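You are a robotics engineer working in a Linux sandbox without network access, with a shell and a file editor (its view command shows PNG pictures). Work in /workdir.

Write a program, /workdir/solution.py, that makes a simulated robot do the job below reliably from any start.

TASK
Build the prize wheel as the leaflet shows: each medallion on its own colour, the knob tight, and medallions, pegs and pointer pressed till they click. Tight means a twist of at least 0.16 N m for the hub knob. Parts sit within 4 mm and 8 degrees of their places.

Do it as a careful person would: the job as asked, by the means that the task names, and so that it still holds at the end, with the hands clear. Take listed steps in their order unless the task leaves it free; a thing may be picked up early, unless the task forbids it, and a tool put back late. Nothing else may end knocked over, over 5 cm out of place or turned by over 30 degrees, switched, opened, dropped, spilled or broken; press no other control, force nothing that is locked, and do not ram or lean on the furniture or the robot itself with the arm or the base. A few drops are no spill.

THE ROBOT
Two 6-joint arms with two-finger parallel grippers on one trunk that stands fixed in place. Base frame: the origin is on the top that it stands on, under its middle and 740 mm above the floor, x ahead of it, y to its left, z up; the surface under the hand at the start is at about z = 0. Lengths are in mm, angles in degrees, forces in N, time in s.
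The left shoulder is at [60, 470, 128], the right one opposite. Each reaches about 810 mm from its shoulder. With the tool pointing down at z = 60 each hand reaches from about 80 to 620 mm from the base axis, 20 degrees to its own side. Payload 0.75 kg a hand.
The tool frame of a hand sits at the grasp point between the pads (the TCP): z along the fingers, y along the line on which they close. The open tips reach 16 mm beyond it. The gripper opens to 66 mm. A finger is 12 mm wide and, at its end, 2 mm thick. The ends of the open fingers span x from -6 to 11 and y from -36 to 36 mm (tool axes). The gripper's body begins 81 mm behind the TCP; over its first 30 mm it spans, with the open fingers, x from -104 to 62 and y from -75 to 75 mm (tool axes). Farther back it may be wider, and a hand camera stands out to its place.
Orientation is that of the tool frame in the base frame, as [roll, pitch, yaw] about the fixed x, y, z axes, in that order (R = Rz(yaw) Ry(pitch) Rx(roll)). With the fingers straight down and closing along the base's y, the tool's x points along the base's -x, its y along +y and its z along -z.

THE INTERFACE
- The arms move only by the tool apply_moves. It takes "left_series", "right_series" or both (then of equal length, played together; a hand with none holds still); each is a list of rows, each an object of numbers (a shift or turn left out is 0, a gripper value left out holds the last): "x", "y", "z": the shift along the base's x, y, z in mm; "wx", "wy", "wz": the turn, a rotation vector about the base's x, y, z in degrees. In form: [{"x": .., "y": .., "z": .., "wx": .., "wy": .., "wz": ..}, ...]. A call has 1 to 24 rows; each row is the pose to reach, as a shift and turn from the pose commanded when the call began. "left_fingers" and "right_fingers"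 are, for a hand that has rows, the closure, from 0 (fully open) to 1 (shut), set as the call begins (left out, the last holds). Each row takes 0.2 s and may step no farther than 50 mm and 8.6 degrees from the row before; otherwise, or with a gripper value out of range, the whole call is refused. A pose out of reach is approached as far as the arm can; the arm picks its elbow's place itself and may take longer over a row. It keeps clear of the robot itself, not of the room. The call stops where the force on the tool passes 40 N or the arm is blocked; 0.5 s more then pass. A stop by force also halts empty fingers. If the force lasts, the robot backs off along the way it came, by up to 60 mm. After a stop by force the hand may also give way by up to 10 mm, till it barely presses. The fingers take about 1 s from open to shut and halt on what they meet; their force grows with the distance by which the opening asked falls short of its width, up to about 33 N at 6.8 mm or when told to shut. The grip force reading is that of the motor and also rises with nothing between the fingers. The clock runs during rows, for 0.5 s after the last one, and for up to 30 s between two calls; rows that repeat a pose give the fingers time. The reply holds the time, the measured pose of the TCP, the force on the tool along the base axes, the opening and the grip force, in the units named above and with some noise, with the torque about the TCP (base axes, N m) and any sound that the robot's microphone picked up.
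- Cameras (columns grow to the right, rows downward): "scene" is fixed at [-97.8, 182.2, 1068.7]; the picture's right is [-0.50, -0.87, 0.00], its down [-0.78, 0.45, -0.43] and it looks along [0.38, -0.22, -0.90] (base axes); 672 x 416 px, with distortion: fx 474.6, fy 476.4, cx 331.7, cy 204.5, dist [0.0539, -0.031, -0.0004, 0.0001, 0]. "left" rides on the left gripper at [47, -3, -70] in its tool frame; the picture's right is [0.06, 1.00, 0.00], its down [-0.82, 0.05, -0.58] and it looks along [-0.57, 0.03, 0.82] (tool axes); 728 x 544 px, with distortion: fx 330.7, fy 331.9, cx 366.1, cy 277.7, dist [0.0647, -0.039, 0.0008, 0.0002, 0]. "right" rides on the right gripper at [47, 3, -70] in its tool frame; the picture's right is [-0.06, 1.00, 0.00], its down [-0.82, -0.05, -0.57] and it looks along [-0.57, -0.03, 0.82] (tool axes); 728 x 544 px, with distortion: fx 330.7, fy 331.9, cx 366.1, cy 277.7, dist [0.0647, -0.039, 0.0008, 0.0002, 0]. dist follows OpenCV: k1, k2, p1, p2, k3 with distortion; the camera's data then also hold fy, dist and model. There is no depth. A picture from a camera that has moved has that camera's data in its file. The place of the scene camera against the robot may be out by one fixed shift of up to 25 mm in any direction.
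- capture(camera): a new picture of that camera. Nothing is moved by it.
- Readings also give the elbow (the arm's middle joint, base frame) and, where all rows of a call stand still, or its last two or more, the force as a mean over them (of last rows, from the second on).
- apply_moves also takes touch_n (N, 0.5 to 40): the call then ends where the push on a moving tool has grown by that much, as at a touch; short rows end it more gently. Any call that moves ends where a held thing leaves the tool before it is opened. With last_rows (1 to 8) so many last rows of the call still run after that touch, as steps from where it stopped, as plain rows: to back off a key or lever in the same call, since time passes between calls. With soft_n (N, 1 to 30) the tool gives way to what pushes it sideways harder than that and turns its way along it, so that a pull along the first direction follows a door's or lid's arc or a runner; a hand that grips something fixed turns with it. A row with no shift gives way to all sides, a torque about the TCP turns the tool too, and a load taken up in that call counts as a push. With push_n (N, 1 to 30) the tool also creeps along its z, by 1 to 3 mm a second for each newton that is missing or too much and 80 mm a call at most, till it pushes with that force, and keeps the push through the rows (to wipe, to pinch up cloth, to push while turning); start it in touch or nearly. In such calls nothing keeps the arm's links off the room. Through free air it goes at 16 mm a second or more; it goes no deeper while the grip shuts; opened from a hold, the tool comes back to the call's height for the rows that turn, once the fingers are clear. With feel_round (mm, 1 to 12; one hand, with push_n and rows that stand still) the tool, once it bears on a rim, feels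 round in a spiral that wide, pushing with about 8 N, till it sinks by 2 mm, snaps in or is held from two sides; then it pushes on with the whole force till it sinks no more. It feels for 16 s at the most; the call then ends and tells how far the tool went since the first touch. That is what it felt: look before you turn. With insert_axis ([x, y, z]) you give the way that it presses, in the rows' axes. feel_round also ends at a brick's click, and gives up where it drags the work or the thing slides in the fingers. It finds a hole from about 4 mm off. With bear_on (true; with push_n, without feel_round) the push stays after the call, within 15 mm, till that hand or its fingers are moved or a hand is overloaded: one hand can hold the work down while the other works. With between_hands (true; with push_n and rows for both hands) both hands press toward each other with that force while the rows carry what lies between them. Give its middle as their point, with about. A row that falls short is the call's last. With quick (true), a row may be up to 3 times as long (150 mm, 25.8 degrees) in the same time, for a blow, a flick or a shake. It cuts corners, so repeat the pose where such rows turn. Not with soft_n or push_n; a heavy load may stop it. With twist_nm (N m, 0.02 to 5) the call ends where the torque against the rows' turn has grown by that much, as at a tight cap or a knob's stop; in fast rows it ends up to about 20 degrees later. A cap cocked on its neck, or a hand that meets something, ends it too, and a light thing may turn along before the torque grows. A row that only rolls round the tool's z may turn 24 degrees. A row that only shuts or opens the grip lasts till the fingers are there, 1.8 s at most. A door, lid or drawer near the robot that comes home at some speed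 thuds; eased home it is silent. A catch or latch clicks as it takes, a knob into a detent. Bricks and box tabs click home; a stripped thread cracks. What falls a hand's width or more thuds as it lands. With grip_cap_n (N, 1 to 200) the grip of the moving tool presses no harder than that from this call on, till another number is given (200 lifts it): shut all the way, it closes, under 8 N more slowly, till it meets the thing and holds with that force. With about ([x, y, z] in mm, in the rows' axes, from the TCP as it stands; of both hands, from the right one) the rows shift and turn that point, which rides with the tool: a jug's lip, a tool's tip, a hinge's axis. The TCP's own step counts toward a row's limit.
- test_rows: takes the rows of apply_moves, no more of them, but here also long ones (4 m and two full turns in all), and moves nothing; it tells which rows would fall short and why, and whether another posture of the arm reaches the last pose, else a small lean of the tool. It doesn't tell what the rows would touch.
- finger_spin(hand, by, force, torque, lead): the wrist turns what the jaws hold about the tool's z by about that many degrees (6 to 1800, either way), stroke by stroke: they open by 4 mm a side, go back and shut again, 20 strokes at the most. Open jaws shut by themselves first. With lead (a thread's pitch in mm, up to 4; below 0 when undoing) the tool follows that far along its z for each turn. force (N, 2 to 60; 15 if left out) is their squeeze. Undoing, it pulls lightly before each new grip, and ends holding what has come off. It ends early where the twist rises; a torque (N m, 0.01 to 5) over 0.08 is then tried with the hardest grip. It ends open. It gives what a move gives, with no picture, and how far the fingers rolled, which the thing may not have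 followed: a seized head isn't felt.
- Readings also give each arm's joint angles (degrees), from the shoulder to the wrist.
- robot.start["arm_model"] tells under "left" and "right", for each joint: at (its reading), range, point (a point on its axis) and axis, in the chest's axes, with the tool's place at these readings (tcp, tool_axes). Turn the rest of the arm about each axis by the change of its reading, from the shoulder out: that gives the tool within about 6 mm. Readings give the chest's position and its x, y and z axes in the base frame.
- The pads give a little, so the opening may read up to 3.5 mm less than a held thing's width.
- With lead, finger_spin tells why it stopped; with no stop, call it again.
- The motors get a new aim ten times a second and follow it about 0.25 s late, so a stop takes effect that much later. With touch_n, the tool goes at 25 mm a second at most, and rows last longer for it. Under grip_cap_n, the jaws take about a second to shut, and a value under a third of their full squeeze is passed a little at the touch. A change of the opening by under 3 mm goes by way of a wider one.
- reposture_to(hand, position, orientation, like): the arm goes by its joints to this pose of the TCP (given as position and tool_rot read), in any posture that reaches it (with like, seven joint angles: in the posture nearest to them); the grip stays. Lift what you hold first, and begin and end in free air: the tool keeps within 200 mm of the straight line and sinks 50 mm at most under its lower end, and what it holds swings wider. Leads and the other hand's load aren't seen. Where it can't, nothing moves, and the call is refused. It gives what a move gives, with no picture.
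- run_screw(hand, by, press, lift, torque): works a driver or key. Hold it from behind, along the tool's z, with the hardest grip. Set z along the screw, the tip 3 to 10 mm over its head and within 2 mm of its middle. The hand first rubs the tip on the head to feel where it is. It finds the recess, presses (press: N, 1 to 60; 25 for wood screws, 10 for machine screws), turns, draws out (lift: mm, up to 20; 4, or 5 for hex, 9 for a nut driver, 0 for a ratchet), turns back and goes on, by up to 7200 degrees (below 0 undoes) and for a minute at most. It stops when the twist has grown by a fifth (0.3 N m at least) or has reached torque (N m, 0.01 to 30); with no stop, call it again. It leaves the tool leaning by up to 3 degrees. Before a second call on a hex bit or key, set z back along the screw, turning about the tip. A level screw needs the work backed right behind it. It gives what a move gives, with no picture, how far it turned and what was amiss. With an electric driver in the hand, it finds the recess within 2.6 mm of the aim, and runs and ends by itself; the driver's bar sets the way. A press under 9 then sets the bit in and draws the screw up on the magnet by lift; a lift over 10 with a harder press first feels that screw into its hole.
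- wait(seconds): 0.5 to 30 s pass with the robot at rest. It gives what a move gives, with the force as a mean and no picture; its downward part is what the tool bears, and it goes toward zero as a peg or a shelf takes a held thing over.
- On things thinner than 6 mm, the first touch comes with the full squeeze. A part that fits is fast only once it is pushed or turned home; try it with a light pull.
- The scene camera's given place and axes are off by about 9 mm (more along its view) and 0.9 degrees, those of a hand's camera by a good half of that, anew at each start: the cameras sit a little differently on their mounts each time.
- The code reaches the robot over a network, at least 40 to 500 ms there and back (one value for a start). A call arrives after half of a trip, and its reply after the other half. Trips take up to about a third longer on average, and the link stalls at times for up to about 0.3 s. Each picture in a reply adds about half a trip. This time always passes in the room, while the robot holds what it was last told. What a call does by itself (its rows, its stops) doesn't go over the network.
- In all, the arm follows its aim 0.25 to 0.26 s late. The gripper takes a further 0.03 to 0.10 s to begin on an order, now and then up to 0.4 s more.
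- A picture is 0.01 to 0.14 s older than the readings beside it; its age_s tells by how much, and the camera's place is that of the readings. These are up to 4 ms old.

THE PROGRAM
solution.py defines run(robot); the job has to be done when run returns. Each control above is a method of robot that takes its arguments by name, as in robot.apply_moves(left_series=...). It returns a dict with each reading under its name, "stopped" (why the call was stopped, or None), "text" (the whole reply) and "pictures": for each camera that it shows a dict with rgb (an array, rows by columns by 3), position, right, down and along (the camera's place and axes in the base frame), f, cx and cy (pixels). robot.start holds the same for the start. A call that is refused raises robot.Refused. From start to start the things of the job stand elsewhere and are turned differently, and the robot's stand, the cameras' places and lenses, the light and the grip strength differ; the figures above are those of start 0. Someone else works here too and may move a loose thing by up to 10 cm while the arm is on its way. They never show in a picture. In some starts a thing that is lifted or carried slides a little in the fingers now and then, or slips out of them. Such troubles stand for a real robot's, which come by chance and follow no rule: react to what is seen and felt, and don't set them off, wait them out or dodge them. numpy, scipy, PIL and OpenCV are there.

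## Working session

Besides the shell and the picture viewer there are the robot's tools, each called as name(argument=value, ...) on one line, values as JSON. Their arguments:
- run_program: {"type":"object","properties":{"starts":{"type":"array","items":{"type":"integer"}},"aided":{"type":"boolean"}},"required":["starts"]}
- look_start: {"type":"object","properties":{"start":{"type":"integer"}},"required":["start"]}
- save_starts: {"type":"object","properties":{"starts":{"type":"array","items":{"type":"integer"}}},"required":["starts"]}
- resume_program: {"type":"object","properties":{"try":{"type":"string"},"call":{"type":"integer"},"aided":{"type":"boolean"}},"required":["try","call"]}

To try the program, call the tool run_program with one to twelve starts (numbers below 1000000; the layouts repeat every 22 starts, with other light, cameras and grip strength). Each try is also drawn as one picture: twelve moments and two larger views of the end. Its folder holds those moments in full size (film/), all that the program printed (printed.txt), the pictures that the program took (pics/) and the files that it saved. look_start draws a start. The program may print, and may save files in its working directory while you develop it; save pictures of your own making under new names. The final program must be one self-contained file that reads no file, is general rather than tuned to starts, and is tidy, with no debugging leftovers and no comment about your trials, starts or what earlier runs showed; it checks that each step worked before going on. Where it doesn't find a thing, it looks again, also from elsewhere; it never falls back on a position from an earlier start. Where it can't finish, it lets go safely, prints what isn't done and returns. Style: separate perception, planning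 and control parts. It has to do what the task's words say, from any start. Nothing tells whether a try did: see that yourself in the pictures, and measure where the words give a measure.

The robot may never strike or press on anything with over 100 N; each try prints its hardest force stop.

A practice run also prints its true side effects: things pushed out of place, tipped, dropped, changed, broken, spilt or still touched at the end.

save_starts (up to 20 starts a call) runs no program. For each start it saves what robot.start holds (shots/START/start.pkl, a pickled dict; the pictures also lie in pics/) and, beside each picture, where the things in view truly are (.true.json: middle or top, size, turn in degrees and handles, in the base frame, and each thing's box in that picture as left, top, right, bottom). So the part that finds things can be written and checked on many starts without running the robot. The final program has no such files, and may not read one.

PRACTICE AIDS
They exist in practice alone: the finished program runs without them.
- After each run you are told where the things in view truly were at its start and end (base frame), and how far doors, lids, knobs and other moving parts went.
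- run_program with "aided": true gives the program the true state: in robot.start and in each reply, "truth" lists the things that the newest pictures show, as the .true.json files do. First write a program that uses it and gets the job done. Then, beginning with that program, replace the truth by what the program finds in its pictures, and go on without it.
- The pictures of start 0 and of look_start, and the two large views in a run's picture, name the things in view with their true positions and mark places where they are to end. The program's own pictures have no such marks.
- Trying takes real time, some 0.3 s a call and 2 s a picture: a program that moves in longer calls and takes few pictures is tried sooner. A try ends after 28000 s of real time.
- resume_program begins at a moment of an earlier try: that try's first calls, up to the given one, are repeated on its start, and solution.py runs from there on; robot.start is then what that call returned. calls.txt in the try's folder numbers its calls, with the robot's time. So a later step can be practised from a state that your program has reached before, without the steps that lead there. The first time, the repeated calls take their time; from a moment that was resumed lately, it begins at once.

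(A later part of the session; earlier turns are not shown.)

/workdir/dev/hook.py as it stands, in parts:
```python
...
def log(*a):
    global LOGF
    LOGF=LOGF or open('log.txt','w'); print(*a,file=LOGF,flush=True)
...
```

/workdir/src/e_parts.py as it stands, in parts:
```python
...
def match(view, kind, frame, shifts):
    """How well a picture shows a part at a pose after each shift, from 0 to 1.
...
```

```bash
cd /workdir; cat src/g_planning.py
```

```text
# =============================================================================================
# Planning, first part: paths and viewpoints.
# =============================================================================================

FINGER_BALLS = 144  # the first rows of `hand_body`


@lru_cache
def hand_body(opening):
    """Balls that stand for the fingers, the gripper with its cameras, and the wrist."""
    balls = []
    for back in (0, 4, 9, 15, 22, 30, 40, 52, 68):
        half, inner = 5 + .366 * min(back, 60), opening / 2 + .1 * back
        outer = opening / 2 + 2 + .455 * min(back, 60)
        section = [(x * half, inner) for x in (-1, -.5, 0, .5, 1)]
        section += [(x * (5 + .2 * back), outer) for x in (-1, 0, 1)]
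        balls += [(PAD + x, y * side, TIP - back, back / 20) for x, y in section for side in (1, -1)]
    balls += [(*p, 7) for p in grid((-35, -10, 15), np.linspace(-72, 72, 7), -84)]
    balls += [(*p, 7) for p in grid((38, 59), np.linspace(-72, 72, 7), -84)]
    balls += [(*p, 7) for p in grid((-108, -72), (-25, 0, 25), -84)]
    balls += [(*p, 7) for p in grid((-108, 59), (-40, 0, 40), -125)]
    return np.array(balls + [(47, 0, -72, 14), (0, 0, -150, 45), (0, 0, -200, 50)])


def line(start, goal, stride, turn=5.0):
    """Evenly spaced poses on the straight way from one pose to another."""
    way = gap(goal, start)
    count = int(np.ceil(max(length(way[:3]) / stride, length(way[3:]) / turn, 1)))
    return [pose(start[:3, 3] + way[:3] * share, rot(way[3:] * share) @ start[:3, :3])
            for share in np.arange(1, count + 1) / count]


def joint_line(linkage, start, goal, stride=42.0, turn=7.0):
    speeds = np.array([linkage.jacobian(joints) @ (goal - start)
                       for joints in np.linspace(start, goal, 3)])
    count = max(length(speeds[:, :3]).max() / stride, length(speeds[:, 3:]).max() / turn,
                np.abs(goal - start).max() / (1.7 * turn), 1)
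    return list(np.linspace(start, goal, int(np.ceil(count)) + 1)[1:])


def raised(linkage, joints, height):
    """The joints with the tool at least so high, drawn back where the arm is too short."""
    tool = linkage.tool(joints)
    rise = max(height - tool[2, 3], 0)
    upright = linkage.solve(shifted(tool, UP * rise), 4)
    if upright is not None and np.abs(upright - joints).max() < 45:
        return upright
    return joints - np.array([0, 1, .3, 0, 0, 0]) * rise / 11


def route(linkage, start, goal, space, body):
    """A path of joint angles that passes over the obstacles, no higher than it must."""
    def through(stops, *pace):
        return [joints for a, b in zip(stops, stops[1:]) if np.abs(a - b).max() > 1e-3
                for joints in joint_line(linkage, a, b, *pace)] or [goal]

    def spare(joints):
        tool = linkage.tool(joints)
        wanted = min(22, *(room - 2 + .2 * length(tool[:3, 3] - end) for end, room in ends))
        return space.clearance(tool, body) - wanted

    ends = [(tool[:3, 3], space.clearance(tool, body)) for tool in map(linkage.tool, (start, goal))]
    options = []
    for height in (0, 80, 110, 150, 200, 260):
        stops = [start, raised(linkage, start, height), raised(linkage, goal, height), goal]
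        folded = np.r_[(start[0] + goal[0]) / 2, REST[1:5], (start[5] + goal[5]) / 2]
        for stops in [stops] + [stops[:2] + [folded] + stops[2:]] * (height > 150):
            options.append((min(map(spare, through(stops, 18))), through(stops)))
            if options[-1][0] >= 0:
                return options[-1][1]
    return max(options, key=lambda option: option[0])[1]


def shortfall(value, wanted, scale):
    return (max(wanted - value, 0) / scale) ** 2


def excess(value, limit, scale):
    return shortfall(limit, value, scale)


def leeway(linkage, tool):
    """How far a commanded pose is from those that the robot refuses as too near its own foot."""
    balls = np.array([(x, y * side, z, radius) for side in (1, -1) for x, y, z, radius in (
        (3, 20, 5, 16), (0, 23, -49, 36), (0, 45, -114, 48), (50, 0, -80, 18), (-80, 0, -105, 30))])
    centres = carry(tool, balls[:, :3]) - linkage.shoulder
    aside, up = length(centres[:, :2]), centres[:, 2]
    return np.min(np.minimum(np.hypot(aside - 50, up + 71) - 64, np.hypot(aside, up) - 50) - balls[:, 3])


def strain(rig, tool):
    """How awkward a pose is: forearm rolled, hand spun far, wrist or elbow nearly straight, the
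    arm far out or close to the trunk, or the hand close to the arm's foot."""
    linkage = rig.linkage
    joints = linkage.solve(tool, 6)
    if joints is None or joints[4] < 12:
        return np.inf
    reach = length((tool[:3, 3] - linkage.shoulder)[:2])
    ahead, aside, _ = -linkage.shoulder @ rot([0, 0, joints[0]])
    cost = ((joints[3] / 120) ** 2 + (joints[5] / 350) ** 2 + shortfall(joints[4], 30, 20)
            + shortfall(joints[2], 45, 30) + excess(reach, 570, 150)
            + shortfall(np.hypot(aside, max(ahead - reach - 50, 0)), 150, 30))
    if reach < 260:
        cost += shortfall(leeway(linkage, linkage.tool(rig.order(joints))), 10, 5)
    return cost


def lifted(linkage, tool, height):
    """A pose so much higher, and drawn away from the arm's foot if that is near. It lies in the
    plane between the fingers, so that these neither hide nor brush what stays behind."""
    outward = (tool[:3, 3] - linkage.shoulder) * [1, 1, 0]
    shift = UP * height + unit(outward) * np.clip(165 - length(outward), 0, abs(height) / 2)
    return shifted(tool, shift - tool[:3, 1] * (shift @ tool[:3, 1]))


def vantages(rig, targets, space, distances, count, seed):
    """Random postures, well clear of everything, from which the camera sees some target."""
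    chance, body, found = np.random.default_rng(seed), hand_body(WIDE_OPEN), []
    sight = rig.mount[:3, :3] @ unit(np.array([0, -.38, 1]))
    for target in chance.choice(targets, 8 * count):
        yaw = heading(target - rig.linkage.shoulder)
        axes = (hand_axes(yaw, chance.uniform(-22, 28)) @ rot([chance.normal(0, 8), 0, 0])
                @ rot([0, 0, chance.normal(0, 45)]))
        reach = rig.mount[:3, 3] + sight * chance.uniform(*distances)
        tool = pose(target - axes @ reach, axes)
        wrist = carry(tool, [0, 0, -rig.linkage.hand]) - rig.linkage.shoulder
        if length(wrist[:2]) > 160 and strain(rig, tool) < .35 and space.clearance(tool, body) > 45:
            found.append(rig.linkage.solve(tool))
        if len(found) == count:
            break
    return found


def all_round(rig, spot, space, distances, seed):
    """Up to four postures that show a spot freely, from sides as different as can be."""
    postures, chosen = vantages(rig, [spot], space, distances, 60, seed), []
    sights = [unit((rig.linkage.tool(joints) @ rig.mount)[:3, 3] - spot) for joints in postures]
    hidden = [space.distance(spot + np.outer(range(15, 120, 8), sight)).min() < 4 for sight in sights]
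    for _ in postures[:4]:
        alike = [max((sight @ sights[index] for index in chosen), default=sight[2]) for sight in sights]
        chosen.append(np.argmin(np.add(alike, np.multiply(hidden, .3))))
    return [postures[index] for index in chosen]


def in_picture(camera, points):
    """Which points a hand camera at this pose has in view, past its open fingers."""
    x, y, depth = carry(inverse(camera), points).T
    x, y = np.abs(x) / np.maximum(depth, 1), y / np.maximum(depth, 1)
    return (y > -.68) & (y < .45) & np.where(y < -.3, x < .9, x < .3 + .25 * y)


def cover(rig, cells, space, seed):
    """Few postures whose pictures show each cell of the table twice, from near and apart."""
    postures = vantages(rig, cells, space, (200, 290), 250, seed)
    cameras = [rig.linkage.tool(joints) @ rig.mount for joints in postures]
    sights = np.array([camera[:3, 3] - cells for camera in cameras]).reshape(-1, len(cells), 3)
    useful = (length(sights) < 350) & (unit(sights)[..., 2] > .55)
    useful &= np.array([in_picture(camera, cells) for camera in cameras], bool).reshape(useful.shape)
    needed, chosen = np.full(len(cells), 2), []
    while postures and np.max(useful @ needed) > len(cells) / 60:
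        best = np.argmax(useful @ needed)
        chosen.append(postures[best])
        needed = np.maximum(needed - useful[best], 0)
        useful &= ~(useful[best] & (np.sum(unit(sights) * unit(sights[best]), -1) > .96))
    return chosen


def tour(start, postures):
    """The postures in an order that keeps the ways short."""
    left = list(postures)
    while left:
        start = left.pop(int(np.argmin([length(joints - start) for joints in left])))
        yield start


# =============================================================================================
# Planning, second part: grasps, and the way of a part to its seat.
# =============================================================================================

HOVER = 45  # how far above a grasp the hand first looks at the part
STANDOFF = 7  # how far above a seat's entry a part is lined up
STROKE = 300  # degrees that the hand turns the knob at a time
FORK = 42  # the opening with which the fingers pass over a medallion


@dataclass
class Grasp:
    """A pose of a hand at a part. Grasps with the same key hold the part alike."""
    cost: float
    arm: object
    key: tuple
    tool: np.ndarray
    opening: float


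def brought(tool, frame, target, kind):
    """Where a tool goes when its part goes from a frame to a target; round parts aren't spun."""
    if kind is POINTER:
        return target @ inverse(frame) @ tool
    tilted = turned(tool, swing(frame[:3, 2], target[:3, 2]), frame[:3, 3])
    return shifted(tilted, target[:3, 3] - frame[:3, 3])


def lookout(tool, seat):
    """The pose from which the camera sees a seat past the part that `tool` would set in it."""
    above = shifted(tool, UP * (seat.entry + seat.lead + STANDOFF))
    return above @ pose((seat.kind.radius + 12) * np.array([-.5, 0, -1.3]))


def lowest(tool, opening):
    return carry(tool, hand_body(round(opening))[:16, :3])[:, 2].min()


def crowding(tool, kind, space):
    """The cost of the neighbours' nearness to a hand at a part, and the opening that suits."""
    options, room = [], space.clearance(tool, hand_body(round(2 * kind.radius)), 4)
    for spare in (7, 13, 22):
        opening = round(min(2 * kind.radius + spare, WIDE_OPEN))
        room = min(room, space.clearance(tool, hand_body(opening)[:FINGER_BALLS], 4))
        options.append((shortfall(spare, 22, 25) + shortfall(room, 6, 4), opening))
    return min(options)


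class Stop:
    """A pose in which a part rests or is seated, with the best grasp of each key there."""

    ATTITUDES = [(pitch, spin, hand_axes(spin, pitch))
                 for pitch in range(-180, 180, 10) for spin in range(0, 360, 15)]

    def __init__(self, planner, frame, seat=None):
        self.frame, self.seat, self.grasps = frame, seat, {}
        self.onward = 0 if seat else np.inf
        kind = planner.kind
        for cost, arm, key, tool in sorted(self.reachable(planner), key=lambda option: option[0]):
            limit = self.grasps[key].cost if key in self.grasps else planner.limit
            if cost < limit:
                above = lookout(tool, seat) if seat else lifted(arm.linkage, tool, HOVER)
                crowded, opening = crowding(tool, kind, planner.space)
                cost += crowded + strain(arm.rig, above) / 2
                if cost < limit:
                    self.grasps[key] = Grasp(cost, arm, key, tool, opening)

    def reachable(self, planner):
        kind, seat = planner.kind, self.seat
        floor = carry(self.frame, kind.corners)[:, 2].min()
        for pitch, spin, axes in self.ATTITUDES:
            _, roll, steepness = -self.frame[2, :3] @ axes
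            if steepness < .6 or abs(roll) > .52 or seat and kind is KNOB and pitch:
                continue
            tool = self.frame @ pose(UP * kind.pinch, axes) @ pose(-GRIP)
            tool = shifted(tool, UP * max(floor + 1.5 - lowest(tool, 2 * kind.radius + 7), 0))
            cost = 3 * roll ** 2 + 1.5 * (1 - steepness)
            if seat:
                cost = ((pitch - seat.lean) / 45) ** 2 + excess(abs(pitch), 30, 6)
            if kind is POINTER:
                cost += (wrap(spin - 180) / 400) ** 2
            for arm in planner.arms:
                total = cost + strain(arm.rig, tool) / 2 + planner.whim(arm, pitch, spin)
                if total < np.inf and seat and kind is KNOB:
                    total += shortfall(-arm.linkage.solve(tool)[5], 140, 60)
                yield total, arm, (arm.side, pitch, spin * (kind is POINTER)), tool


@dataclass
class Leg:
    """One carry of a part: how it is taken, and how and where it is set down."""
    cost: float
    take: Grasp = None
    give: Grasp = None
    stop: Stop = None


class Planner:
    """Finds a part's way to a seat. Where no one grasp suits both ends, the part is set down
    between, to be grasped anew or by the other hand. After setbacks it tries other grasps."""

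    def __init__(self, bench, arms, part, seats, hold, setbacks):
        self.bench, self.arms, self.part, self.seats = bench, arms, part, seats
        self.kind, self.space = part.shape, bench.space([part])
        self.whims = np.random.default_rng(setbacks).uniform(0, .25 * min(setbacks, 6), (2, 60))
        self.limit = 6 + 4 * setbacks  # the cost of a grasp that is too awkward to try
        self.start = {hold.key: hold.grasp} if hold else Stop(self, part.frame).grasps
        self.detour = (2 if self.kind is PEG else 1.3) - (.7 * setbacks if hold else 0)

    def whim(self, arm, pitch, spin):
        return self.whims[self.arms.index(arm), [pitch // 10 + 18, spin // 15 + 36]].sum()

    @staticmethod
    def cheapest(grasps, stops):
        legs = (Leg(take.cost + stop.grasps[key].cost + stop.onward, take, stop.grasps[key], stop)
                for stop in stops for key, take in grasps.items() if key in stop.grasps)
        return min(legs, key=lambda leg: leg.cost, default=Leg(np.inf))

    def goals(self):
        """The seats as stops, each with the turn of the wheel that it needs first."""
        wheel = self.bench.wheel
        present = wheel.frame
        goals = {Stop(self, seat.frame, seat): 0 for seat in self.seats}
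        if self.bench.handles and self.seats[0].holder is wheel:
            for shoulder in self.bench.shoulders:
                facing = heading(carry(inverse(present), shoulder))
                turn, seat = min(((wrap(facing - heading(seat.place[:, 3])), seat) for seat in self.seats),
                                 key=lambda option: abs(option[0]))
                wheel.frame = present @ level((0, 0, 0), turn)
                self.space = self.bench.space([self.part])
                stop = Stop(self, seat.frame, seat)
                goals[stop], stop.onward = turn, .4
        wheel.frame = present
        self.space = self.bench.space([self.part])
        return goals

    def spots(self):
        """Free and level spots: one handy for each arm, and two for both."""
        spots = self.bench.floor(grid(range(110, 500, 15), range(-450, 260, 15)))
        spots = spots[(spots[:, 2] < 5) | (spots[:, 2] < 25) & (self.kind is not PEG)]
        room = np.zeros(len(spots))
        for radius in range(0, 65, 5):
            free = room == radius
            ring = (spots[free, None] + spokes(16) * radius + 4 * UP).reshape(-1, 3)
            even = np.abs(self.space.distance(ring) - 4) < 1 + 99 * (radius > self.kind.radius + 12)
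            room[free] += 5 * even.reshape(-1, 16).all(1)
        cramped = np.maximum(self.kind.radius + 40 - room, 0) ** 2 / 2
        reaches = length((spots[:, None] - self.bench.shoulders)[..., :2]).T
        aims = [*np.abs(reaches - 430), *(np.max(reaches.T + bias, 1) for bias in ((40, 0), (0, 40)))]
        return spots[sorted({np.argmin(aim + cramped) for aim in aims})]

    def stages(self):
        if self.kind is WHEEL:  # there is room for it only where it was taken
            return [Stop(self, self.part.frame)]
        poses = [(yaw, 0) for yaw in range(0, 360, 45 if self.kind is POINTER else 360)]
        if min((abs(pitch) for _, pitch, _ in self.start), default=0) > 30:
            poses += [(yaw, 90) for yaw in range(0, 360, 30)]
        return [Stop(self, resting(self.kind, spot, *attitude))
                for spot in self.spots() for attitude in poses]

    def next_leg(self):
        """The first carry of the cheapest way, and the turn of the wheel that it needs first."""
        goals = self.goals()
        leg = self.cheapest(self.start, goals)
        if leg.cost > self.detour + .2:
            stages = self.stages()
            for stage in stages * 3:
                stage.onward = max(self.detour, .1) + self.cheapest(stage.grasps, [*goals, *stages]).cost
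            leg = self.cheapest(self.start, stages if self.detour < 0 else [*goals, *stages])
        if leg.cost == np.inf:
            raise Setback(f"no hand can take the {self.kind.name} to its seat")
        return leg, goals.get(leg.stop, 0)

    def refuge(self):
        """The carry that sets the held part down on a free spot."""
        stages = self.stages()
        for stage in stages:
            stage.onward = 0
        leg = self.cheapest(self.start, stages)
        if leg.cost == np.inf:
            raise Setback(f"there is no room to set the {self.kind.name} down")
        return leg


def easiest(options, purpose):
    """The rest of the option that begins with the least cost."""
    cost, *rest = min(options, key=lambda option: option[0], default=[np.inf])
    if cost == np.inf:
        raise Setback(f"no hand can {purpose}")
    return rest


def wrench(arms, seat):
    """An arm, and the pose in which it holds the fitted knob with a whole stroke before it."""
    options = []
    for arm in arms:
        yaw = heading(seat.frame[:3, 3] - arm.linkage.shoulder) + STROKE / 2
        tool = pose(carry(seat.frame, UP * (KNOB.pinch + 1)), hand_axes(yaw)) @ pose(-GRIP)
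        options.append((strain(arm.rig, shifted(tool, 25 * UP)), arm, tool))
    return easiest(options, "turn the knob")


def thumb(space, arms, seat):
    """An arm, and the pose in which its shut fingers rest on the middle of a fitted part."""
    options, top = [], carry(seat.frame, UP * seat.kind.height)
    for arm, lean in itertools.product(arms, range(0, 50, 10)):
        axes = hand_axes(heading(top - arm.linkage.shoulder), lean)
        tool = pose(top, axes) @ pose([-PAD - min(lean, 4), 0, -TIP])
        room = space.clearance(shifted(tool, 6 * UP), hand_body(0))
        cost = strain(arm.rig, shifted(tool, UP * HOVER)) + (lean / 45) ** 2 + shortfall(room, 5, 2)
        options.append((cost, arm, tool))
    return easiest(options, f"press on the {seat.kind.name}")


def fork(bench, arms, turn):
    """An arm, a medallion's seat, the pose in the wheel's frame in which the open fingers
    straddle that medallion, and the share of a turn through which they can lead it."""
    options = []
    for arm, seat, spin, lean, share in itertools.product(arms, bench.handles, (0, 180), (0, 20),
                                                          (1, .6, .3)):
        axes = hand_axes(heading(seat.place[:, 3]) + spin, lean)
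        place = seat.place @ pose(18 * UP, axes) @ pose(-GRIP)
        tools = [bench.wheel.frame @ level(UP * rise, angle) @ place for rise in (0, HOVER)
                 for angle in np.sign(turn) * np.linspace(-4, share * abs(turn) + 8, 9)]
        cost = max(strain(arm.rig, tool) for tool in tools)
        if cost < 3 and np.ptp([arm.linkage.solve(tool)[5] for tool in tools]) < 250:
            options.append((cost + .3 * (spin == 0) + 1 / share, arm, seat, place, share))
    return easiest(options, "turn the wheel")
```

```bash
cd /workdir; cat src/h_control.py src/a_geometry.py src/b_kinematics.py
```

```text
# =============================================================================================
# Control, first part: moving one arm.
# =============================================================================================

class Arm:
    """One arm, moved in true (calibrated) coordinates, with its sag and friction allowed for."""

    STIFFNESS = 2900  # of the shoulder, in N mm for each degree
    SHOULDER, SPIN = np.eye(6)[[1, 5]]

    def __init__(self, robot, side):
        self.robot, self.side = robot, side
        self.linkage = Linkage(robot.start["arm_model"][side], robot.start["chest position"])
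        self.rest = REST + np.sign(self.linkage.shoulder[1]) * np.array([18, 0, 0, 0, 0, 18])
        self.clicks = self.shakes = 0
        self.take(robot.start)
        camera = View(robot.start["pictures"][side]).pose
        self.rig = HandRig(self.linkage, inverse(self.linkage.tool(self.readings)) @ camera)
        self.command = self.balance

    def take(self, reply):
        axes = Rotation.from_euler("xyz", reply[self.side + "_tool_rot"], degrees=True).as_matrix()
        angles = np.array(reply[self.side + "_joint angles"])[Linkage.MOVING] * self.linkage.signs
        self.readings = self.linkage.sharpen(angles, pose(reply[self.side + "_position"], axes))
        self.opening, self.torque = reply[self.side + "_opening"], reply[self.side + "_torque"][2]
        for line in reply["text"].splitlines():
            if line.startswith("heard"):  # a part snaps home, and pops as it comes loose again
                self.clicks += line.count("snap") - line.count("pop")

    @property
    def joints(self):
        return self.readings + self.rig.error(self.readings)

    @property
    def balance(self):
        """The command under which the arm would stay as it is and push on nothing."""
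        return self.rig.order(self.joints)

    @property
    def tool(self):
        return self.linkage.tool(self.joints)

    @property
    def tip(self):
        return carry(self.tool, GRIP)

    @property
    def parked(self):
        return np.abs(self.joints - self.rest).max() < 10

    @property
    def reach(self):
        return length((self.tip - self.linkage.shoulder)[:2])

    def holds(self, kind):
        return -4.5 < self.opening - 2 * kind.radius < .6

    def friction(self, joints):
        """The degrees by which each joint trails; the shoulder's grow with its load."""
        reach = length((self.linkage.tool(joints)[:3, 3] - self.linkage.shoulder)[:2])
        return np.array([.22, max(reach, 280) / 680, .48, .19, .15, .4])

    def posture(self, tool):
        joints = self.linkage.solve(tool)
        if joints is None:
            raise Setback(f"the {self.side} arm does not reach")
        return joints

    def play(self, orders, opening=None, **options):
        """One call of the robot, through commanded joint angles. Returns why it stopped, if so."""
        origin, rows = self.linkage.tool(self.command), [np.zeros(6)]
        for order in orders:
            row = gap(self.linkage.tool(order), origin)
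            if length(row[3:] - rows[-1][3:]) > 180:
                row[3:] -= 360 * unit(row[3:])
            rows.append(row)
        options[self.side + "_series"] = [dict(zip(("x", "y", "z", "wx", "wy", "wz"), row.tolist()))
                                          for row in rows[1:]]
        if opening is not None:
            options[self.side + "_fingers"] = float(np.clip(1 - opening / WIDE_OPEN, 0, 1))
        reply = self.robot.apply_moves(**options)
        self.take(reply)
        orders, stopped = [self.command, *orders], reply["stopped"]
        self.command = self.balance if stopped else orders[-1]
        if stopped and not ("twist_nm" in options and "torque" in stopped):
            raise (Setback if "left the tool" in stopped else Obstruction)(stopped)
        short = re.search(r"row (\d+): [^)]*short by ([\d.]+) mm", reply["text"])
        if short and not stopped:  # a row that falls short ends the call: go on from there
            last, missing = int(short[1]), float(short[2])
            share = missing / max(length((rows[last] - rows[last - 1])[:3]), missing, 1)
            self.command = orders[last] + share * (orders[last - 1] - orders[last])
            if orders[last + 1:]:
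                return self.play(orders[last + 1:], opening, **options)
        return stopped

    def follow(self, path, **options):
        """Runs through true joint angles, each led by its friction. Tells if it got to the end."""
        orders, lead, last, self.shakes = [self.command], np.zeros(6), self.joints, 0
        for joints in path:
            lead, last = np.clip(lead + (joints - last) / .04, -1, 1), joints
            order = self.rig.order(joints) + self.friction(joints) * lead
            orders += joint_line(self.linkage, orders[-1], order, 48, 8.2)
        for first in range(1, len(orders), 24):
            if self.play(orders[first:first + 24], **options):
                return False
            lag = gap(self.linkage.tool(self.command), self.linkage.tool(self.balance))
            if length(lag[:3]) > 35:
                self.command = self.balance
                raise Obstruction(f"the {self.side} arm was held up")
        trace("follow", self, last)  # DEV
        return True

    def shake(self, order):
        """Commands joint angles with a fading tremor, which frees the joints from their friction."""
        tremor = np.outer([-2.2, 2, -1.8, 1.55, -1.3, 1.1, 0], self.friction(order) * [1, 1, -1, 1, -1, 1])
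        self.play(joint_line(self.linkage, self.command, order, 12, 3) + list(order + tremor))

    def settle(self, goal, tolerance=np.inf, point=GRIP):
        """Brings a point of the tool to rest within a tolerance of where it is in a nearby pose."""
        joints, mended, heights = self.posture(goal), np.zeros(6), []
        for attempt in range(8):
            self.shake(self.rig.order(joints))
            error = carry(self.tool, point) - carry(goal, point)
            miss, heights = length(error * [1, 1, .3]), [*heights[-2:], error[2]]
            trace("settle", error)  # DEV
            propped = len(heights) > 2 and min(heights) > 3 and np.ptp(heights) < 1
            if propped or attempt > 2 and miss > 3.5:
                self.command = self.command - mended
                raise Setback(f"the {self.side} hand does not get to its place")
            self.shakes += 1
            mending = (self.joints - joints) / min(self.shakes + .6, 5)
            self.command, mended = self.command + mending, mended + mending
            if miss < tolerance * (1 + attempt / 6):
                break

    def travel(self, goal, space, load=np.zeros((0, 4)), **options):
        body = np.vstack([hand_body(round(options.get("opening", self.opening))), load])
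        self.follow(route(self.linkage, self.joints, goal, space, body), **options)

    def glide(self, goal, stride=15.0, **options):
        """Moves the tool straight to a pose."""
        self.follow([self.posture(tool) for tool in line(self.tool, goal, stride)], **options)

    def rise(self, height, **options):
        """Moves the tool straight up, as far as the arm reaches."""
        path = map(self.linkage.solve, line(self.tool, lifted(self.linkage, self.tool, height), 12))
        self.follow([joints for joints in path if joints is not None], **options)

    def over(self, goal, height):
        """The pose, so high over a goal, from which `sink` leads to it."""
        reach = length((carry(goal, GRIP) - self.linkage.shoulder)[:2])
        return self.linkage.tool(self.posture(goal) - self.SHOULDER * np.degrees(height / reach))

    def sink(self, depth, force, free=0.0):
        """Moves the hand down (or up) till it has gone so far, pushes so hard, or something clicks.

        Only the shoulder moves, so friction holds the other joints true. The first `free` mm are
        known to be clear. Returns the way that is left."""
        reach, friction = self.reach, self.friction(self.joints)[1]
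        way, aim, clicks = np.sign(depth), self.tip[2] - depth, self.clicks
        for _ in range(16):
            left = way * (self.tip[2] - aim)
            push = way * (self.command - self.balance)[1] - friction
            spare = .2 + force * reach / self.STIFFNESS - max(push, 0)
            trace("sink", left, push * self.STIFFNESS / reach)  # DEV
            if left < .8 or spare < .1 or self.clicks > clicks:
                break
            stride = min(np.degrees(left / reach), np.degrees(free / reach) + min(spare, .6))
            turn, free = way * (max(-push, 0) + max(stride, .15)) * self.SHOULDER, 0
            self.play([self.command + turn * share for share in (.33, .66, 1, 1)])
        return left

    def grip(self):
        self.play([self.command], opening=0)
        self.play([self.command] * 2)

    def relax(self):
        """Ceases to push."""
        self.play(joint_line(self.linkage, self.command, self.balance, 12, 3))

    def release(self, opening):
        self.relax()
        self.play([self.command] * 4, opening=opening)

    def spin(self, angle):
        """Turns the hand clockwise about its own axis."""
        turns = np.linspace(0, angle, int(abs(angle) / 20) + 2)[1:, None]
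        self.play(list(self.command + turns * self.SPIN))

    def look(self):
        view = View(self.robot.capture(camera=self.side)["pictures"][self.side])
        view.rig, view.joints = self.rig, self.readings
        view.pose = self.rig.camera(self.readings)
        trace("look", self, view)  # DEV
        return view

    def mask(self, view):
        for outline in Fingers(self.opening).sides:
            view.hide(carry(self.tool, outline), 3)
        return view
import itertools
import re
from dataclasses import dataclass, replace
from functools import cached_property, lru_cache

import cv2
import numpy as np
from scipy.linalg import block_diag
from scipy.ndimage import gaussian_filter, maximum_filter
from scipy.spatial.transform import Rotation

# =============================================================================================
# Geometry. Lengths are in mm, angles in degrees, poses are 4 x 4 matrices.
# =============================================================================================

UP = np.array([0.0, 0.0, 1.0])


def rot(vector):
    return cv2.Rodrigues(np.radians(np.array(vector, float)))[0]


def rotvec(matrix):
    return Rotation.from_matrix(matrix[:3, :3]).as_rotvec(degrees=True)


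def pose(position=(0, 0, 0), axes=None):
    result = np.eye(4)
    result[:3, 3] = position
    if axes is not None:
        result[:3, :3] = axes
    return result


def nudge(vector):
    """The pose made of a shift (first three numbers) and a rotation vector (last three)."""
    return pose(vector[:3], rot(vector[3:]))


def inverse(frame):
    return pose(-frame[:3, :3].T @ frame[:3, 3], frame[:3, :3].T)


def carry(frame, points):
    return np.asarray(points, float) @ frame[:3, :3].T + frame[:3, 3]


def shifted(frame, shift):
    return pose(frame[:3, 3] + shift, frame[:3, :3])


def turned(frame, turn, about):
    """The frame after a turn (rotation vector) about a point, both in the parent's axes."""
    return pose(about, rot(turn)) @ pose(-np.asarray(about, float)) @ frame


def gap(goal, frame):
    """Shift and turn, in the parent's axes, that lead from the frame to the goal."""
    return np.r_[goal[:3, 3] - frame[:3, 3], rotvec(goal[:3, :3] @ frame[:3, :3].T)]


def length(vectors):
    return np.linalg.norm(vectors, axis=-1)


def unit(vectors):
    return vectors / (length(vectors)[..., None] + 1e-12)


def polar(radius, angle, z=0.0):
    return np.array([radius * np.cos(np.radians(angle)), radius * np.sin(np.radians(angle)), z])


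def heading(vector):
    return np.degrees(np.arctan2(vector[1], vector[0]))


def wrap(angle, period=360):
    return (angle + period / 2) % period - period / 2


def swing(source, target):
    """The shortest turn that takes one direction to another."""
    axis = np.cross(source, target)
    return unit(axis) * np.degrees(np.arctan2(length(axis), np.dot(source, target)))


def level(position, yaw=0.0):
    return pose(position, rot([0, 0, yaw]))


def spokes(count):
    angles = np.arange(count) * 2 * np.pi / count
    return np.c_[np.cos(angles), np.sin(angles), np.zeros(count)]


def lathe(*profile, at=(0, 0, 0)):
    """Corner points of a convex solid of revolution, given as (radius, height) pairs."""
    return np.vstack([spokes(32) * radius + UP * z for radius, z in profile]) + at


def offset(frame, other):
    """The nudge that leads from a frame to another."""
    relative = inverse(frame) @ other
    return np.r_[relative[:3, 3], rotvec(relative)]


def transfer(source, target):
    """The matrix that turns a small nudge of one frame into that of a frame fixed to it."""
    relative = inverse(target) @ source
    axes = relative[:3, :3]
    lever = np.radians(np.cross(relative[:3, 3], axes.T).T)
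    return np.block([[axes, lever], [np.zeros((3, 3)), axes]])


def grid(xs, ys, z=0.0):
    return np.stack(np.meshgrid(xs, ys, [z], indexing="ij"), -1).reshape(-1, 3)


def hand_axes(yaw, lean=0.0):
    """Tool axes with the fingers down, facing `yaw`, their tips leaning ahead by `lean`."""
    return rot([0, 0, yaw]) @ rot([0, 180 - lean, 0])


class Linkage:
    """Kinematics of one arm. Joint angles are signed alike for both arms."""

    MOVING = [0, 1, 3, 4, 5, 6]

    def __init__(self, model, chest):
        points = np.array(model["point"])[self.MOVING]
        axes = np.array(model["axis"])[self.MOVING]
        upper, fore, hand = points[2] - points[1], points[4] - points[2], model["tcp"] - points[4]
        self.shoulder = points[1] + chest
        self.upper, self.fore, self.hand = length(np.array([upper, fore, hand]))
        self.signs = np.sign([axes[0, 2], 1, 1, axes[3] @ fore, 1, axes[5] @ hand])
        self.crank = swing(UP, upper) @ axes[1] - model["at"][1]
        self.low, self.high = np.array(model["range"])[self.MOVING].T

    def chain(self, joints):
        """The tool's pose, a point on each joint's axis, and those axes."""
        waist = rot([0, 0, joints[0]])
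        elbow = self.shoulder + waist @ rot([0, joints[1] + self.crank, 0])[:, 2] * self.upper
        fore = waist @ rot([0, joints[1] + joints[2] - 90, 0]) @ rot([joints[3], 0, 0])
        wrist = elbow + fore[:, 0] * self.fore
        tool = fore @ rot([0, joints[4] + 90, 0]) @ rot([0, 0, joints[5]])
        points = np.array([self.shoulder, self.shoulder, elbow, wrist, wrist, wrist])
        axes = np.array([UP, waist[:, 1], waist[:, 1], fore[:, 0], fore[:, 1], tool[:, 2]])
        return pose(wrist + tool[:, 2] * self.hand, tool), points, axes

    def tool(self, joints):
        return self.chain(joints)[0]

    def limbs(self, joints):
        """Corner points of solids about the upper arm, the forearm and the hand."""
        tool, points, _ = self.chain(joints)
        ends = [*points[1:4], carry(tool, [-10, 0, -60])]
        ball = lathe(*(polar(1, angle)[:2] for angle in range(-90, 91, 30)))
        return [np.vstack([a + radius * ball, b + radius * ball])
                for a, b, radius in zip(ends, ends[1:], (42, 50, 72))]

    def jacobian(self, joints):
        """The nudge of the tool for one degree of each joint."""
        tool, points, axes = self.chain(joints)
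        shifts = np.radians(np.cross(axes, tool[:3, 3] - points))
        return np.hstack([shifts @ tool[:3, :3], axes @ tool[:3, :3]]).T

    def burden(self, joints):
        """How much the arm's weight loads each joint; about 1 in a middling posture."""
        tool, points, axes = self.chain(joints)
        shares = np.array([[0, 0, 1], [.3, .5, .2], [0, .75, .25], [0, 0, 1], [0, 0, 1], [0, 0, 1]])
        centres = shares @ np.array([points[2], points[3], tool[:3, 3]])
        return -np.cross(axes, centres - points)[:, 2] / 300

    def solve(self, tool, margin=0.0):
        """Joint angles for a tool pose, so far inside their ranges, or None."""
        wrist = tool[:3, 3] - tool[:3, 2] * self.hand - self.shoulder
        span = length(wrist)
        if not 60 < span < self.upper + self.fore - 1 - margin:
            return None
        inner = np.arccos((self.upper ** 2 + span ** 2 - self.fore ** 2) / (2 * self.upper * span))
        outer = np.arccos((self.fore ** 2 + span ** 2 - self.upper ** 2) / (2 * self.fore * span))
        upper, fore = np.degrees(np.arccos(wrist[2] / span) + np.array([-inner, outer]))
        rest = rot([0, 90 - fore, 0]) @ rot([0, 0, -heading(wrist)]) @ tool[:3, :3]
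        twist, spin = heading([-rest[2, 2], rest[1, 2]]), heading([-rest[0, 0], rest[0, 1]])
        bend = np.degrees(np.arccos(np.clip(rest[0, 2], -1, 1)))
        joints = np.array([heading(wrist), upper - self.crank, fore - upper + self.crank,
                           twist, bend, spin])
        inside = np.all((joints > self.low + margin) & (joints < self.high - margin))
        return joints if inside else None

    def sharpen(self, joints, tool):
        """Rough joint angles, mended so that they give the tool's pose."""
        jacobian, miss = self.jacobian(joints), offset(self.tool(joints), tool)
        return joints + np.linalg.solve(jacobian.T @ jacobian + np.eye(6) / 100, jacobian.T @ miss)
```

```bash
cd /workdir; cat dev/hook.py | head -150; ls runs | tail -20; cat dev/x5.py dev/x14.py
```

```text
# ---------------- DEV ----------------
import pickle, time, os, traceback, resource
np.set_printoptions(suppress=True,precision=2,linewidth=220)
VIEWS=[]; FITS=[]; T0=time.time(); LOGF=None
def log(*a):
    global LOGF
    LOGF=LOGF or open('log.txt','w'); print(*a,file=LOGF,flush=True)
def r1(x): return str(np.round(np.asarray(x,float),1).tolist()).replace(',','')
STD=('clock','left_','right_','chest','left joints','right joints')
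class Halt(BaseException): pass
class Spy:
    def __init__(s,robot): s.r=robot; s.start=robot.start; s.Refused=robot.Refused; s.n=0; s.truth=robot.start.get('truth'); s.t=0; s.all=list(s.truth or []); s.start0={k:v for k,v in robot.start.items() if k!='pictures'}; s.clock=0
    def __getattr__(s,k):
        def f(**a):
            if os.path.exists('/workdir/HALT'): raise Halt()
            t=time.time(); s.n+=1; r=getattr(s.r,k)(**a); s.t+=time.time()-t
            if r.get('truth'): s.truth=r['truth']
            if k=='capture': s.pic=r['pictures'][a['camera']]; log(f'#{s.n} capture',a['camera']); return r
            side=a.get('hand') or ('left' if 'left_series' in a else 'right'); s.clock=r.get('clock',s.clock)
            o={x[-7:]:(np.round(y,2).tolist() if not isinstance(y,str) else y) for x,y in a.items() if 'series' not in x}
            ex=[l for l in r['text'].split('\n') if l and not l.startswith(STD+('stops so',))]; ex=[l[:170] for l in ex]
            if side+'_position' in r: log(f'#{s.n}',side[0],len(a.get(side+'_series',[])),o or '','t',r['clock'],r1(r[side+'_position']),'f',r1(r[side+'_wrist_force']),'tq',r[side+'_torque'][2],'op',r[side+'_opening'],ex or '')
            else: log(f'#{s.n}',k,r['text'])
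            return r
        return f
def true_of(kind,frame):
    c=carry(frame,UP*kind.height/2+[20*(kind is POINTER),0,0]); L=[t for t in SPY.truth or [] if t['name'].endswith(kind.name)]
    if not L: return ''
    t=min(L,key=lambda t:length(t['centre']-c)); return 'ERR %s tilt %d/%d'%(r1(c-t['centre']),np.degrees(np.arccos(np.clip(frame[2,2],-1,1))),t['tilt'])
def keep(tag,kind,est): FITS.append((SPY.n,tag,kind.name,est.frame,est.share))
def trace(tag,*a):
    if tag=='sight': sh,g,f,d=a; log('   sight',type(sh).__name__,'doubt %.1f m %.0f sh %.2f'%(d,f.matched,f.share),r1(gap(f.frame,g)))
    elif tag=='fingers': log('   fingers %.2f'%a[1].share)
    elif tag=='follow': arm,q=a; log('      miss',r1(gap(arm.tool,arm.linkage.tool(q))[:3]),'q',q.round(0))
    elif tag=='play': pass
    elif tag=='look':
        arm,v=a; v.n=SPY.n; VIEWS.append(dict(n=SPY.n,pic={k:x for k,x in SPY.pic.items() if k!='rgb'},side=arm and arm.side,joints=v.joints,opening=arm and arm.opening,pose=v.pose,mount=arm and arm.rig.mount,truth=SPY.truth))
    elif tag=='guide': k,v,g,p=a; keep(tag,k,g); log('   guide',k.name,'%.2f'%g.share,r1(gap(g.frame,p.frame)[:3]))
    elif tag=='examined': p,v,sc,e=a; keep(tag,p.shape,e); log('  EXAM %.2f %.2f'%(sc,e.share),r1(gap(e.frame,p.frame)),true_of(p.shape,e.frame))
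    elif tag=='closer': p,e=a; keep(tag,p.shape,e); log('  CLOSER %.2f'%e.share,r1(gap(e.frame,p.frame)),true_of(p.shape,e.frame))
    elif tag=='confirm': p,e,g=a; keep(tag,p.shape,e); log('  CONFIRM %.2f'%e.share,r1(gap(e.frame,g.frame)),true_of(p.shape,e.frame))
    elif tag=='hold':
        h,v,s1,s2=a; k=h.part.shape; keep('seated',k,s1); keep('slipped',k,s2); I=inverse(h.arm.tool); FITS.append((SPY.n,'guess',k.name,h.arm.tool@h.guess,0))
        log('  HOLD %.2f'%s1.share,r1(gap(I@s1.frame,h.guess)[:5]),'%.2f'%s2.share,r1(gap(I@s2.frame,h.guess)[:5]),true_of(k,s1.frame))
    elif tag=='line_up': h,t,w=a; log('  LINE way',r1(w),'target',r1(t.frame[:3,3]),'sh %.2f'%t.share)
    elif tag=='leg':
        p,l,t=a; log('LEG #%d'%SPY.n,p.shape.name,r1(p.middle),'up %.1f cost %.1f'%(p.frame[2,2],l.cost),l.take.key,'op',l.take.opening,l.give.opening,'seat' if l.stop.seat else 'stage %.1f'%l.stop.frame[2,2],r1(l.stop.frame[:3,3]),'turn %.0f'%t)
    elif tag=='checkpoint':
        checkpoint(a[0],a[1][0].kind.name)
        if a[1][0].kind is BEARING:
            for p in a[0].bench.candidates: log('  PART',p.shape.name,'%.2f'%p.score,r1(p.middle),'up %.1f'%p.frame[2,2],'' if p in a[0].bench.parts else 'spare')
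        if UNTIL and UNTIL(a[0]): raise Halt()
    elif tag=='setback':
        log('SETBACK #%d'%SPY.n,a[0],'' if isinstance(a[0],(Setback,SPY.Refused)) else traceback.format_exc()); SB.append(SPY.n); print('   at',SPY.n)
        if len(SB)>=MAXSB: raise Halt()
    elif tag=='pointer':
        r=SPY.r.capture(camera='scene'); SPY.n+=1; VIEWS.append(dict(n=SPY.n,side=None,truth=r.get('truth'))); log('  POINTER',a[0],[t for t in r.get('truth') or [] if 'pointer' in t['name']])
    elif tag=='adopt': p,m=a; log('  ADOPT',p.shape.name,'%.2f'%m,r1(p.middle),r1(p.frame[:3,2]),true_of(p.shape,p.frame))
    elif tag=='sink': log('      sink left %.1f push %.1f'%a)
    elif tag=='settle': log('      settle',r1(a[0]))
    else: log('  ',tag,*a)
RESUME=None; UNTIL=None; SB=[]; MAXSB=12
class _P(pickle.Pickler):
    def persistent_id(s,o):
        if isinstance(o,Spy): return 'SPY'
        if o is SPY.Refused: return 'SPY.Refused'
        return s.names.get(id(o))
class _U(pickle.Unpickler):
    def persistent_load(s,n): return eval(n,globals())
def checkpoint(job,name=''):
    G=globals(); me=Job.__module__
    with open(f'ck{SPY.n}.pkl','wb') as f:
        p=_P(f); p.names={id(v):k for k,v in G.items() if k not in('job','SPY') and ((isinstance(v,type) or callable(v)) and getattr(v,'__module__',0)==me or type(v).__module__==me)}
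        for i,m in enumerate(MEDALLIONS): p.names[id(m)]=f'MEDALLIONS[{i}]'
        p.dump((job,SPY.all,SPY.start0))
    log('CHECKPOINT',SPY.n,name,'real %.0f cpu %.0f'%(time.time()-T0,time.process_time()))
def main(job):
    for task in (job.build, job.recover, lambda: job.persist(lambda setbacks: job.withdraw())):
        try: task()
        except (Setback, SPY.Refused) as setback: print("gave up:", setback)
    print(job.arrears())
def run(robot):
    global SPY,job
    SPY=Spy(robot); job=None
    try:
        if RESUME:
            job,SPY.all,SPY.start0=_U(open('/workdir/runs/%s/ck%d.pkl'%RESUME[:2],'rb')).load(); SPY.n=RESUME[-1]
            Job.orient=lambda self: None
            if not hasattr(job.bench,'fixtures'): job.bench.fixtures=job.bench.robot
            if not hasattr(job,'tight'): job.tight=True
            for a in job.arms:
                if not hasattr(a,'clicks'): a.clicks=(a.side=='left')*sum(s.filled and s.clicks for s in job.bench.seats)
        else: job=Job(SPY)
        main(job); print('DONE')
    except Halt: print('HALTED')
    except Exception: log(traceback.format_exc()); print(traceback.format_exc()[-700:])
    finally:
        print('calls',SPY.n,'real %.0f robot %.0f cpu %.0f mem %d'%(time.time()-T0,SPY.t,time.process_time(),resource.getrusage(0).ru_maxrss/1000))
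        checkpoint(job,'end')
        pickle.dump(dict(views=VIEWS,fits=FITS,start=SPY.start0,rigs={a.side:(a.rig.given,a.rig.values) for a in job.arms},marks={}),open('log.pkl','wb'))
053_start153
053_start2
053_start37
053_start559
053_start6
054_start220
054_start221
054_start223
054_start224
054_start225
054_start227
054_start228
054_start231
054_start232
054_start241
055_start131
055_start233
055_start234
055_start236
055_start237
MAXSB=12
MAXSB=8
def main(job):
    job.persist(lambda s: job.orient() or True); b=job.bench
    for step in b.steps[:2]+[b.steps[5]]: checkpoint(job); job.fit_one(step)
    seat=b.seats[-1]; true=seat.place; _line=Job.line_up; wrong=[14*(1 if int(job.arms[0].readings[1]*1000)%2 else -1)]
    def line_up(self,leg,target,bias):
        if not wrong: return _line(self,leg,target,bias)
        h=self.hold; f=h.bringing; a=wrong.pop()
        h.bringing=lambda tool,t: f(tool,t@level((0,0,0),a))
        try: return _line(self,leg,target,bias)
        finally: del h.bringing
    Job.line_up=line_up
    for _ in range(3):
        if not seat.filled: checkpoint(job); job.fit_one([seat])
    job.withdraw(); print(job.unclicked)
```

```bash
cd /workdir; grep -h "hold" runs/05[345]*/log.txt | head -20; grep -h "hold" runs/0[345]*/log.txt | wc -l
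```

```text
0
```

```bash
cd /workdir; python3 - <<'E'
import glob,re
import numpy as np
rows=[]
for f in sorted(glob.glob('runs/0[45]*/log.txt')):
    kind=None;n=0
    for l in open(f):
        if l.startswith('LEG'): kind=' '.join(l.split()[2:4]).split('[')[0]
        if l.startswith('#'): n=l.split()[0]
        m=re.match(r'\s+HOLD ([\d.]+) \[([^\]]*)\] ([\d.]+) \[([^\]]*)\](.*)',l)
        if m:
            s1,s2=float(m[1]),float(m[3]); g=np.array(m[4].split(),float)
            rows.append((f.split('/')[1],n,kind,s1,s2,g,m[5]))
print(len(rows))
for r in rows:
    if r[4]>r[3]+.1: print(r[0],r[1],r[2],r[3],r[4],r[5],r[6])
import collections
d=collections.defaultdict(list)
for r in rows: d[r[2]].append(r[3])
for k,v in d.items(): print(k,len(v),np.percentile(v,[0,1,5,25,50,75]).round(2))
E
```

```text
1670
041_start27 #685 peg  0.38 0.51 [-15.1  -0.2   6.1   0.4 -17.5]  ERR [0.4 1.8 -9.1] tilt 2/46
041_start27 #689 peg  0.54 0.65 [ -3.9  -0.3   4.3   0.6 -10.2]  ERR [-0.2 10.9 -2.3] tilt 17/46
041_start28 #806 peg  0.5 0.73 [ -1.5  -0.3  -0.4   0.3 -11.7]  ERR [1.9 -1.0 -1.3] tilt 2/14
042_start24 #494 green medallion 0.36 0.65 [ 0.6  0.   8.1  0.  -6.2]  ERR [11.0 -6.3 5.7] tilt 2/175
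042_start25 #778 white medallion 0.47 0.59 [-0.5  0.  -0.9  0.  -6.4]  ERR [-5.4 -0.3 -4.2] tilt 92/82
053_start142 #521 red medallion 0.67 0.78 [ 1.2 -0.   2.6  0.2 -1.3]  ERR [-2.0 -3.8 1.4] tilt 1/3
053_start6 #800 peg  0.65 0.77 [-1.6 -0.2  6.3  0.3 -3.7]  ERR [-1.5 0.3 -1.2] tilt 92/81
054_start224 #799 spacer  0.61 0.72 [ 9.2  0.1 -5.8  0.  16.2]  ERR [-1.8 -2.9 -1.5] tilt 1/6
054_start225 #697 peg  0.44 0.58 [  7.4  -0.8 -12.4   1.5  60.6]  ERR [-0.8 2.5 -1.4] tilt 0/178
054_start231 #738 pointer  0.43 0.76 [ 3.1 -0.3 -1.3 -1.   0.4]  
054_start232 #729 peg  0.69 0.79 [-2.6  0.   5.8  0.   3.7]  ERR [2.7 -0.7 -1.1] tilt 3/0
054_start241 #721 peg  0.63 0.77 [-1.3 -0.  -4.3 -0.1 -1.2]  ERR [2.3 3.6 -4.4] tilt 3/0
055_start131 #371 pointer  0.53 0.65 [ 3.4  1.3 -4.8 -4.  56.3]  ERR [3.8 2.8 -0.3] tilt 1/1
055_start234 #287 pointer  0.41 0.79 [ 2.5 -0.1 -1.  -1.4  0.2]  
red medallion 88 [0.67 0.69 0.73 0.78 0.79 0.8 ]
black medallion 99 [0.58 0.62 0.65 0.68 0.72 0.74]
peg  593 [0.38 0.58 0.67 0.74 0.76 0.77]
bearing  99 [0.64 0.66 0.67 0.71 0.73 0.75]
wheel  99 [0.36 0.37 0.42 0.45 0.49 0.51]
knob  104 [0.66 0.66 0.69 0.76 0.79 0.8 ]
yellow medallion 98 [0.58 0.68 0.69 0.73 0.76 0.78]
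white medallion 96 [0.47 0.51 0.57 0.6  0.62 0.63]
green medallion 93 [0.36 0.64 0.68 0.73 0.76 0.78]
blue medallion 94 [0.23 0.61 0.69 0.72 0.74 0.76]
spacer  100 [0.6  0.6  0.63 0.68 0.72 0.74]
pointer  83 [0.41 0.43 0.51 0.64 0.74 0.78]
None 24 [0.75 0.75 0.75 0.77 0.77 0.78]
```

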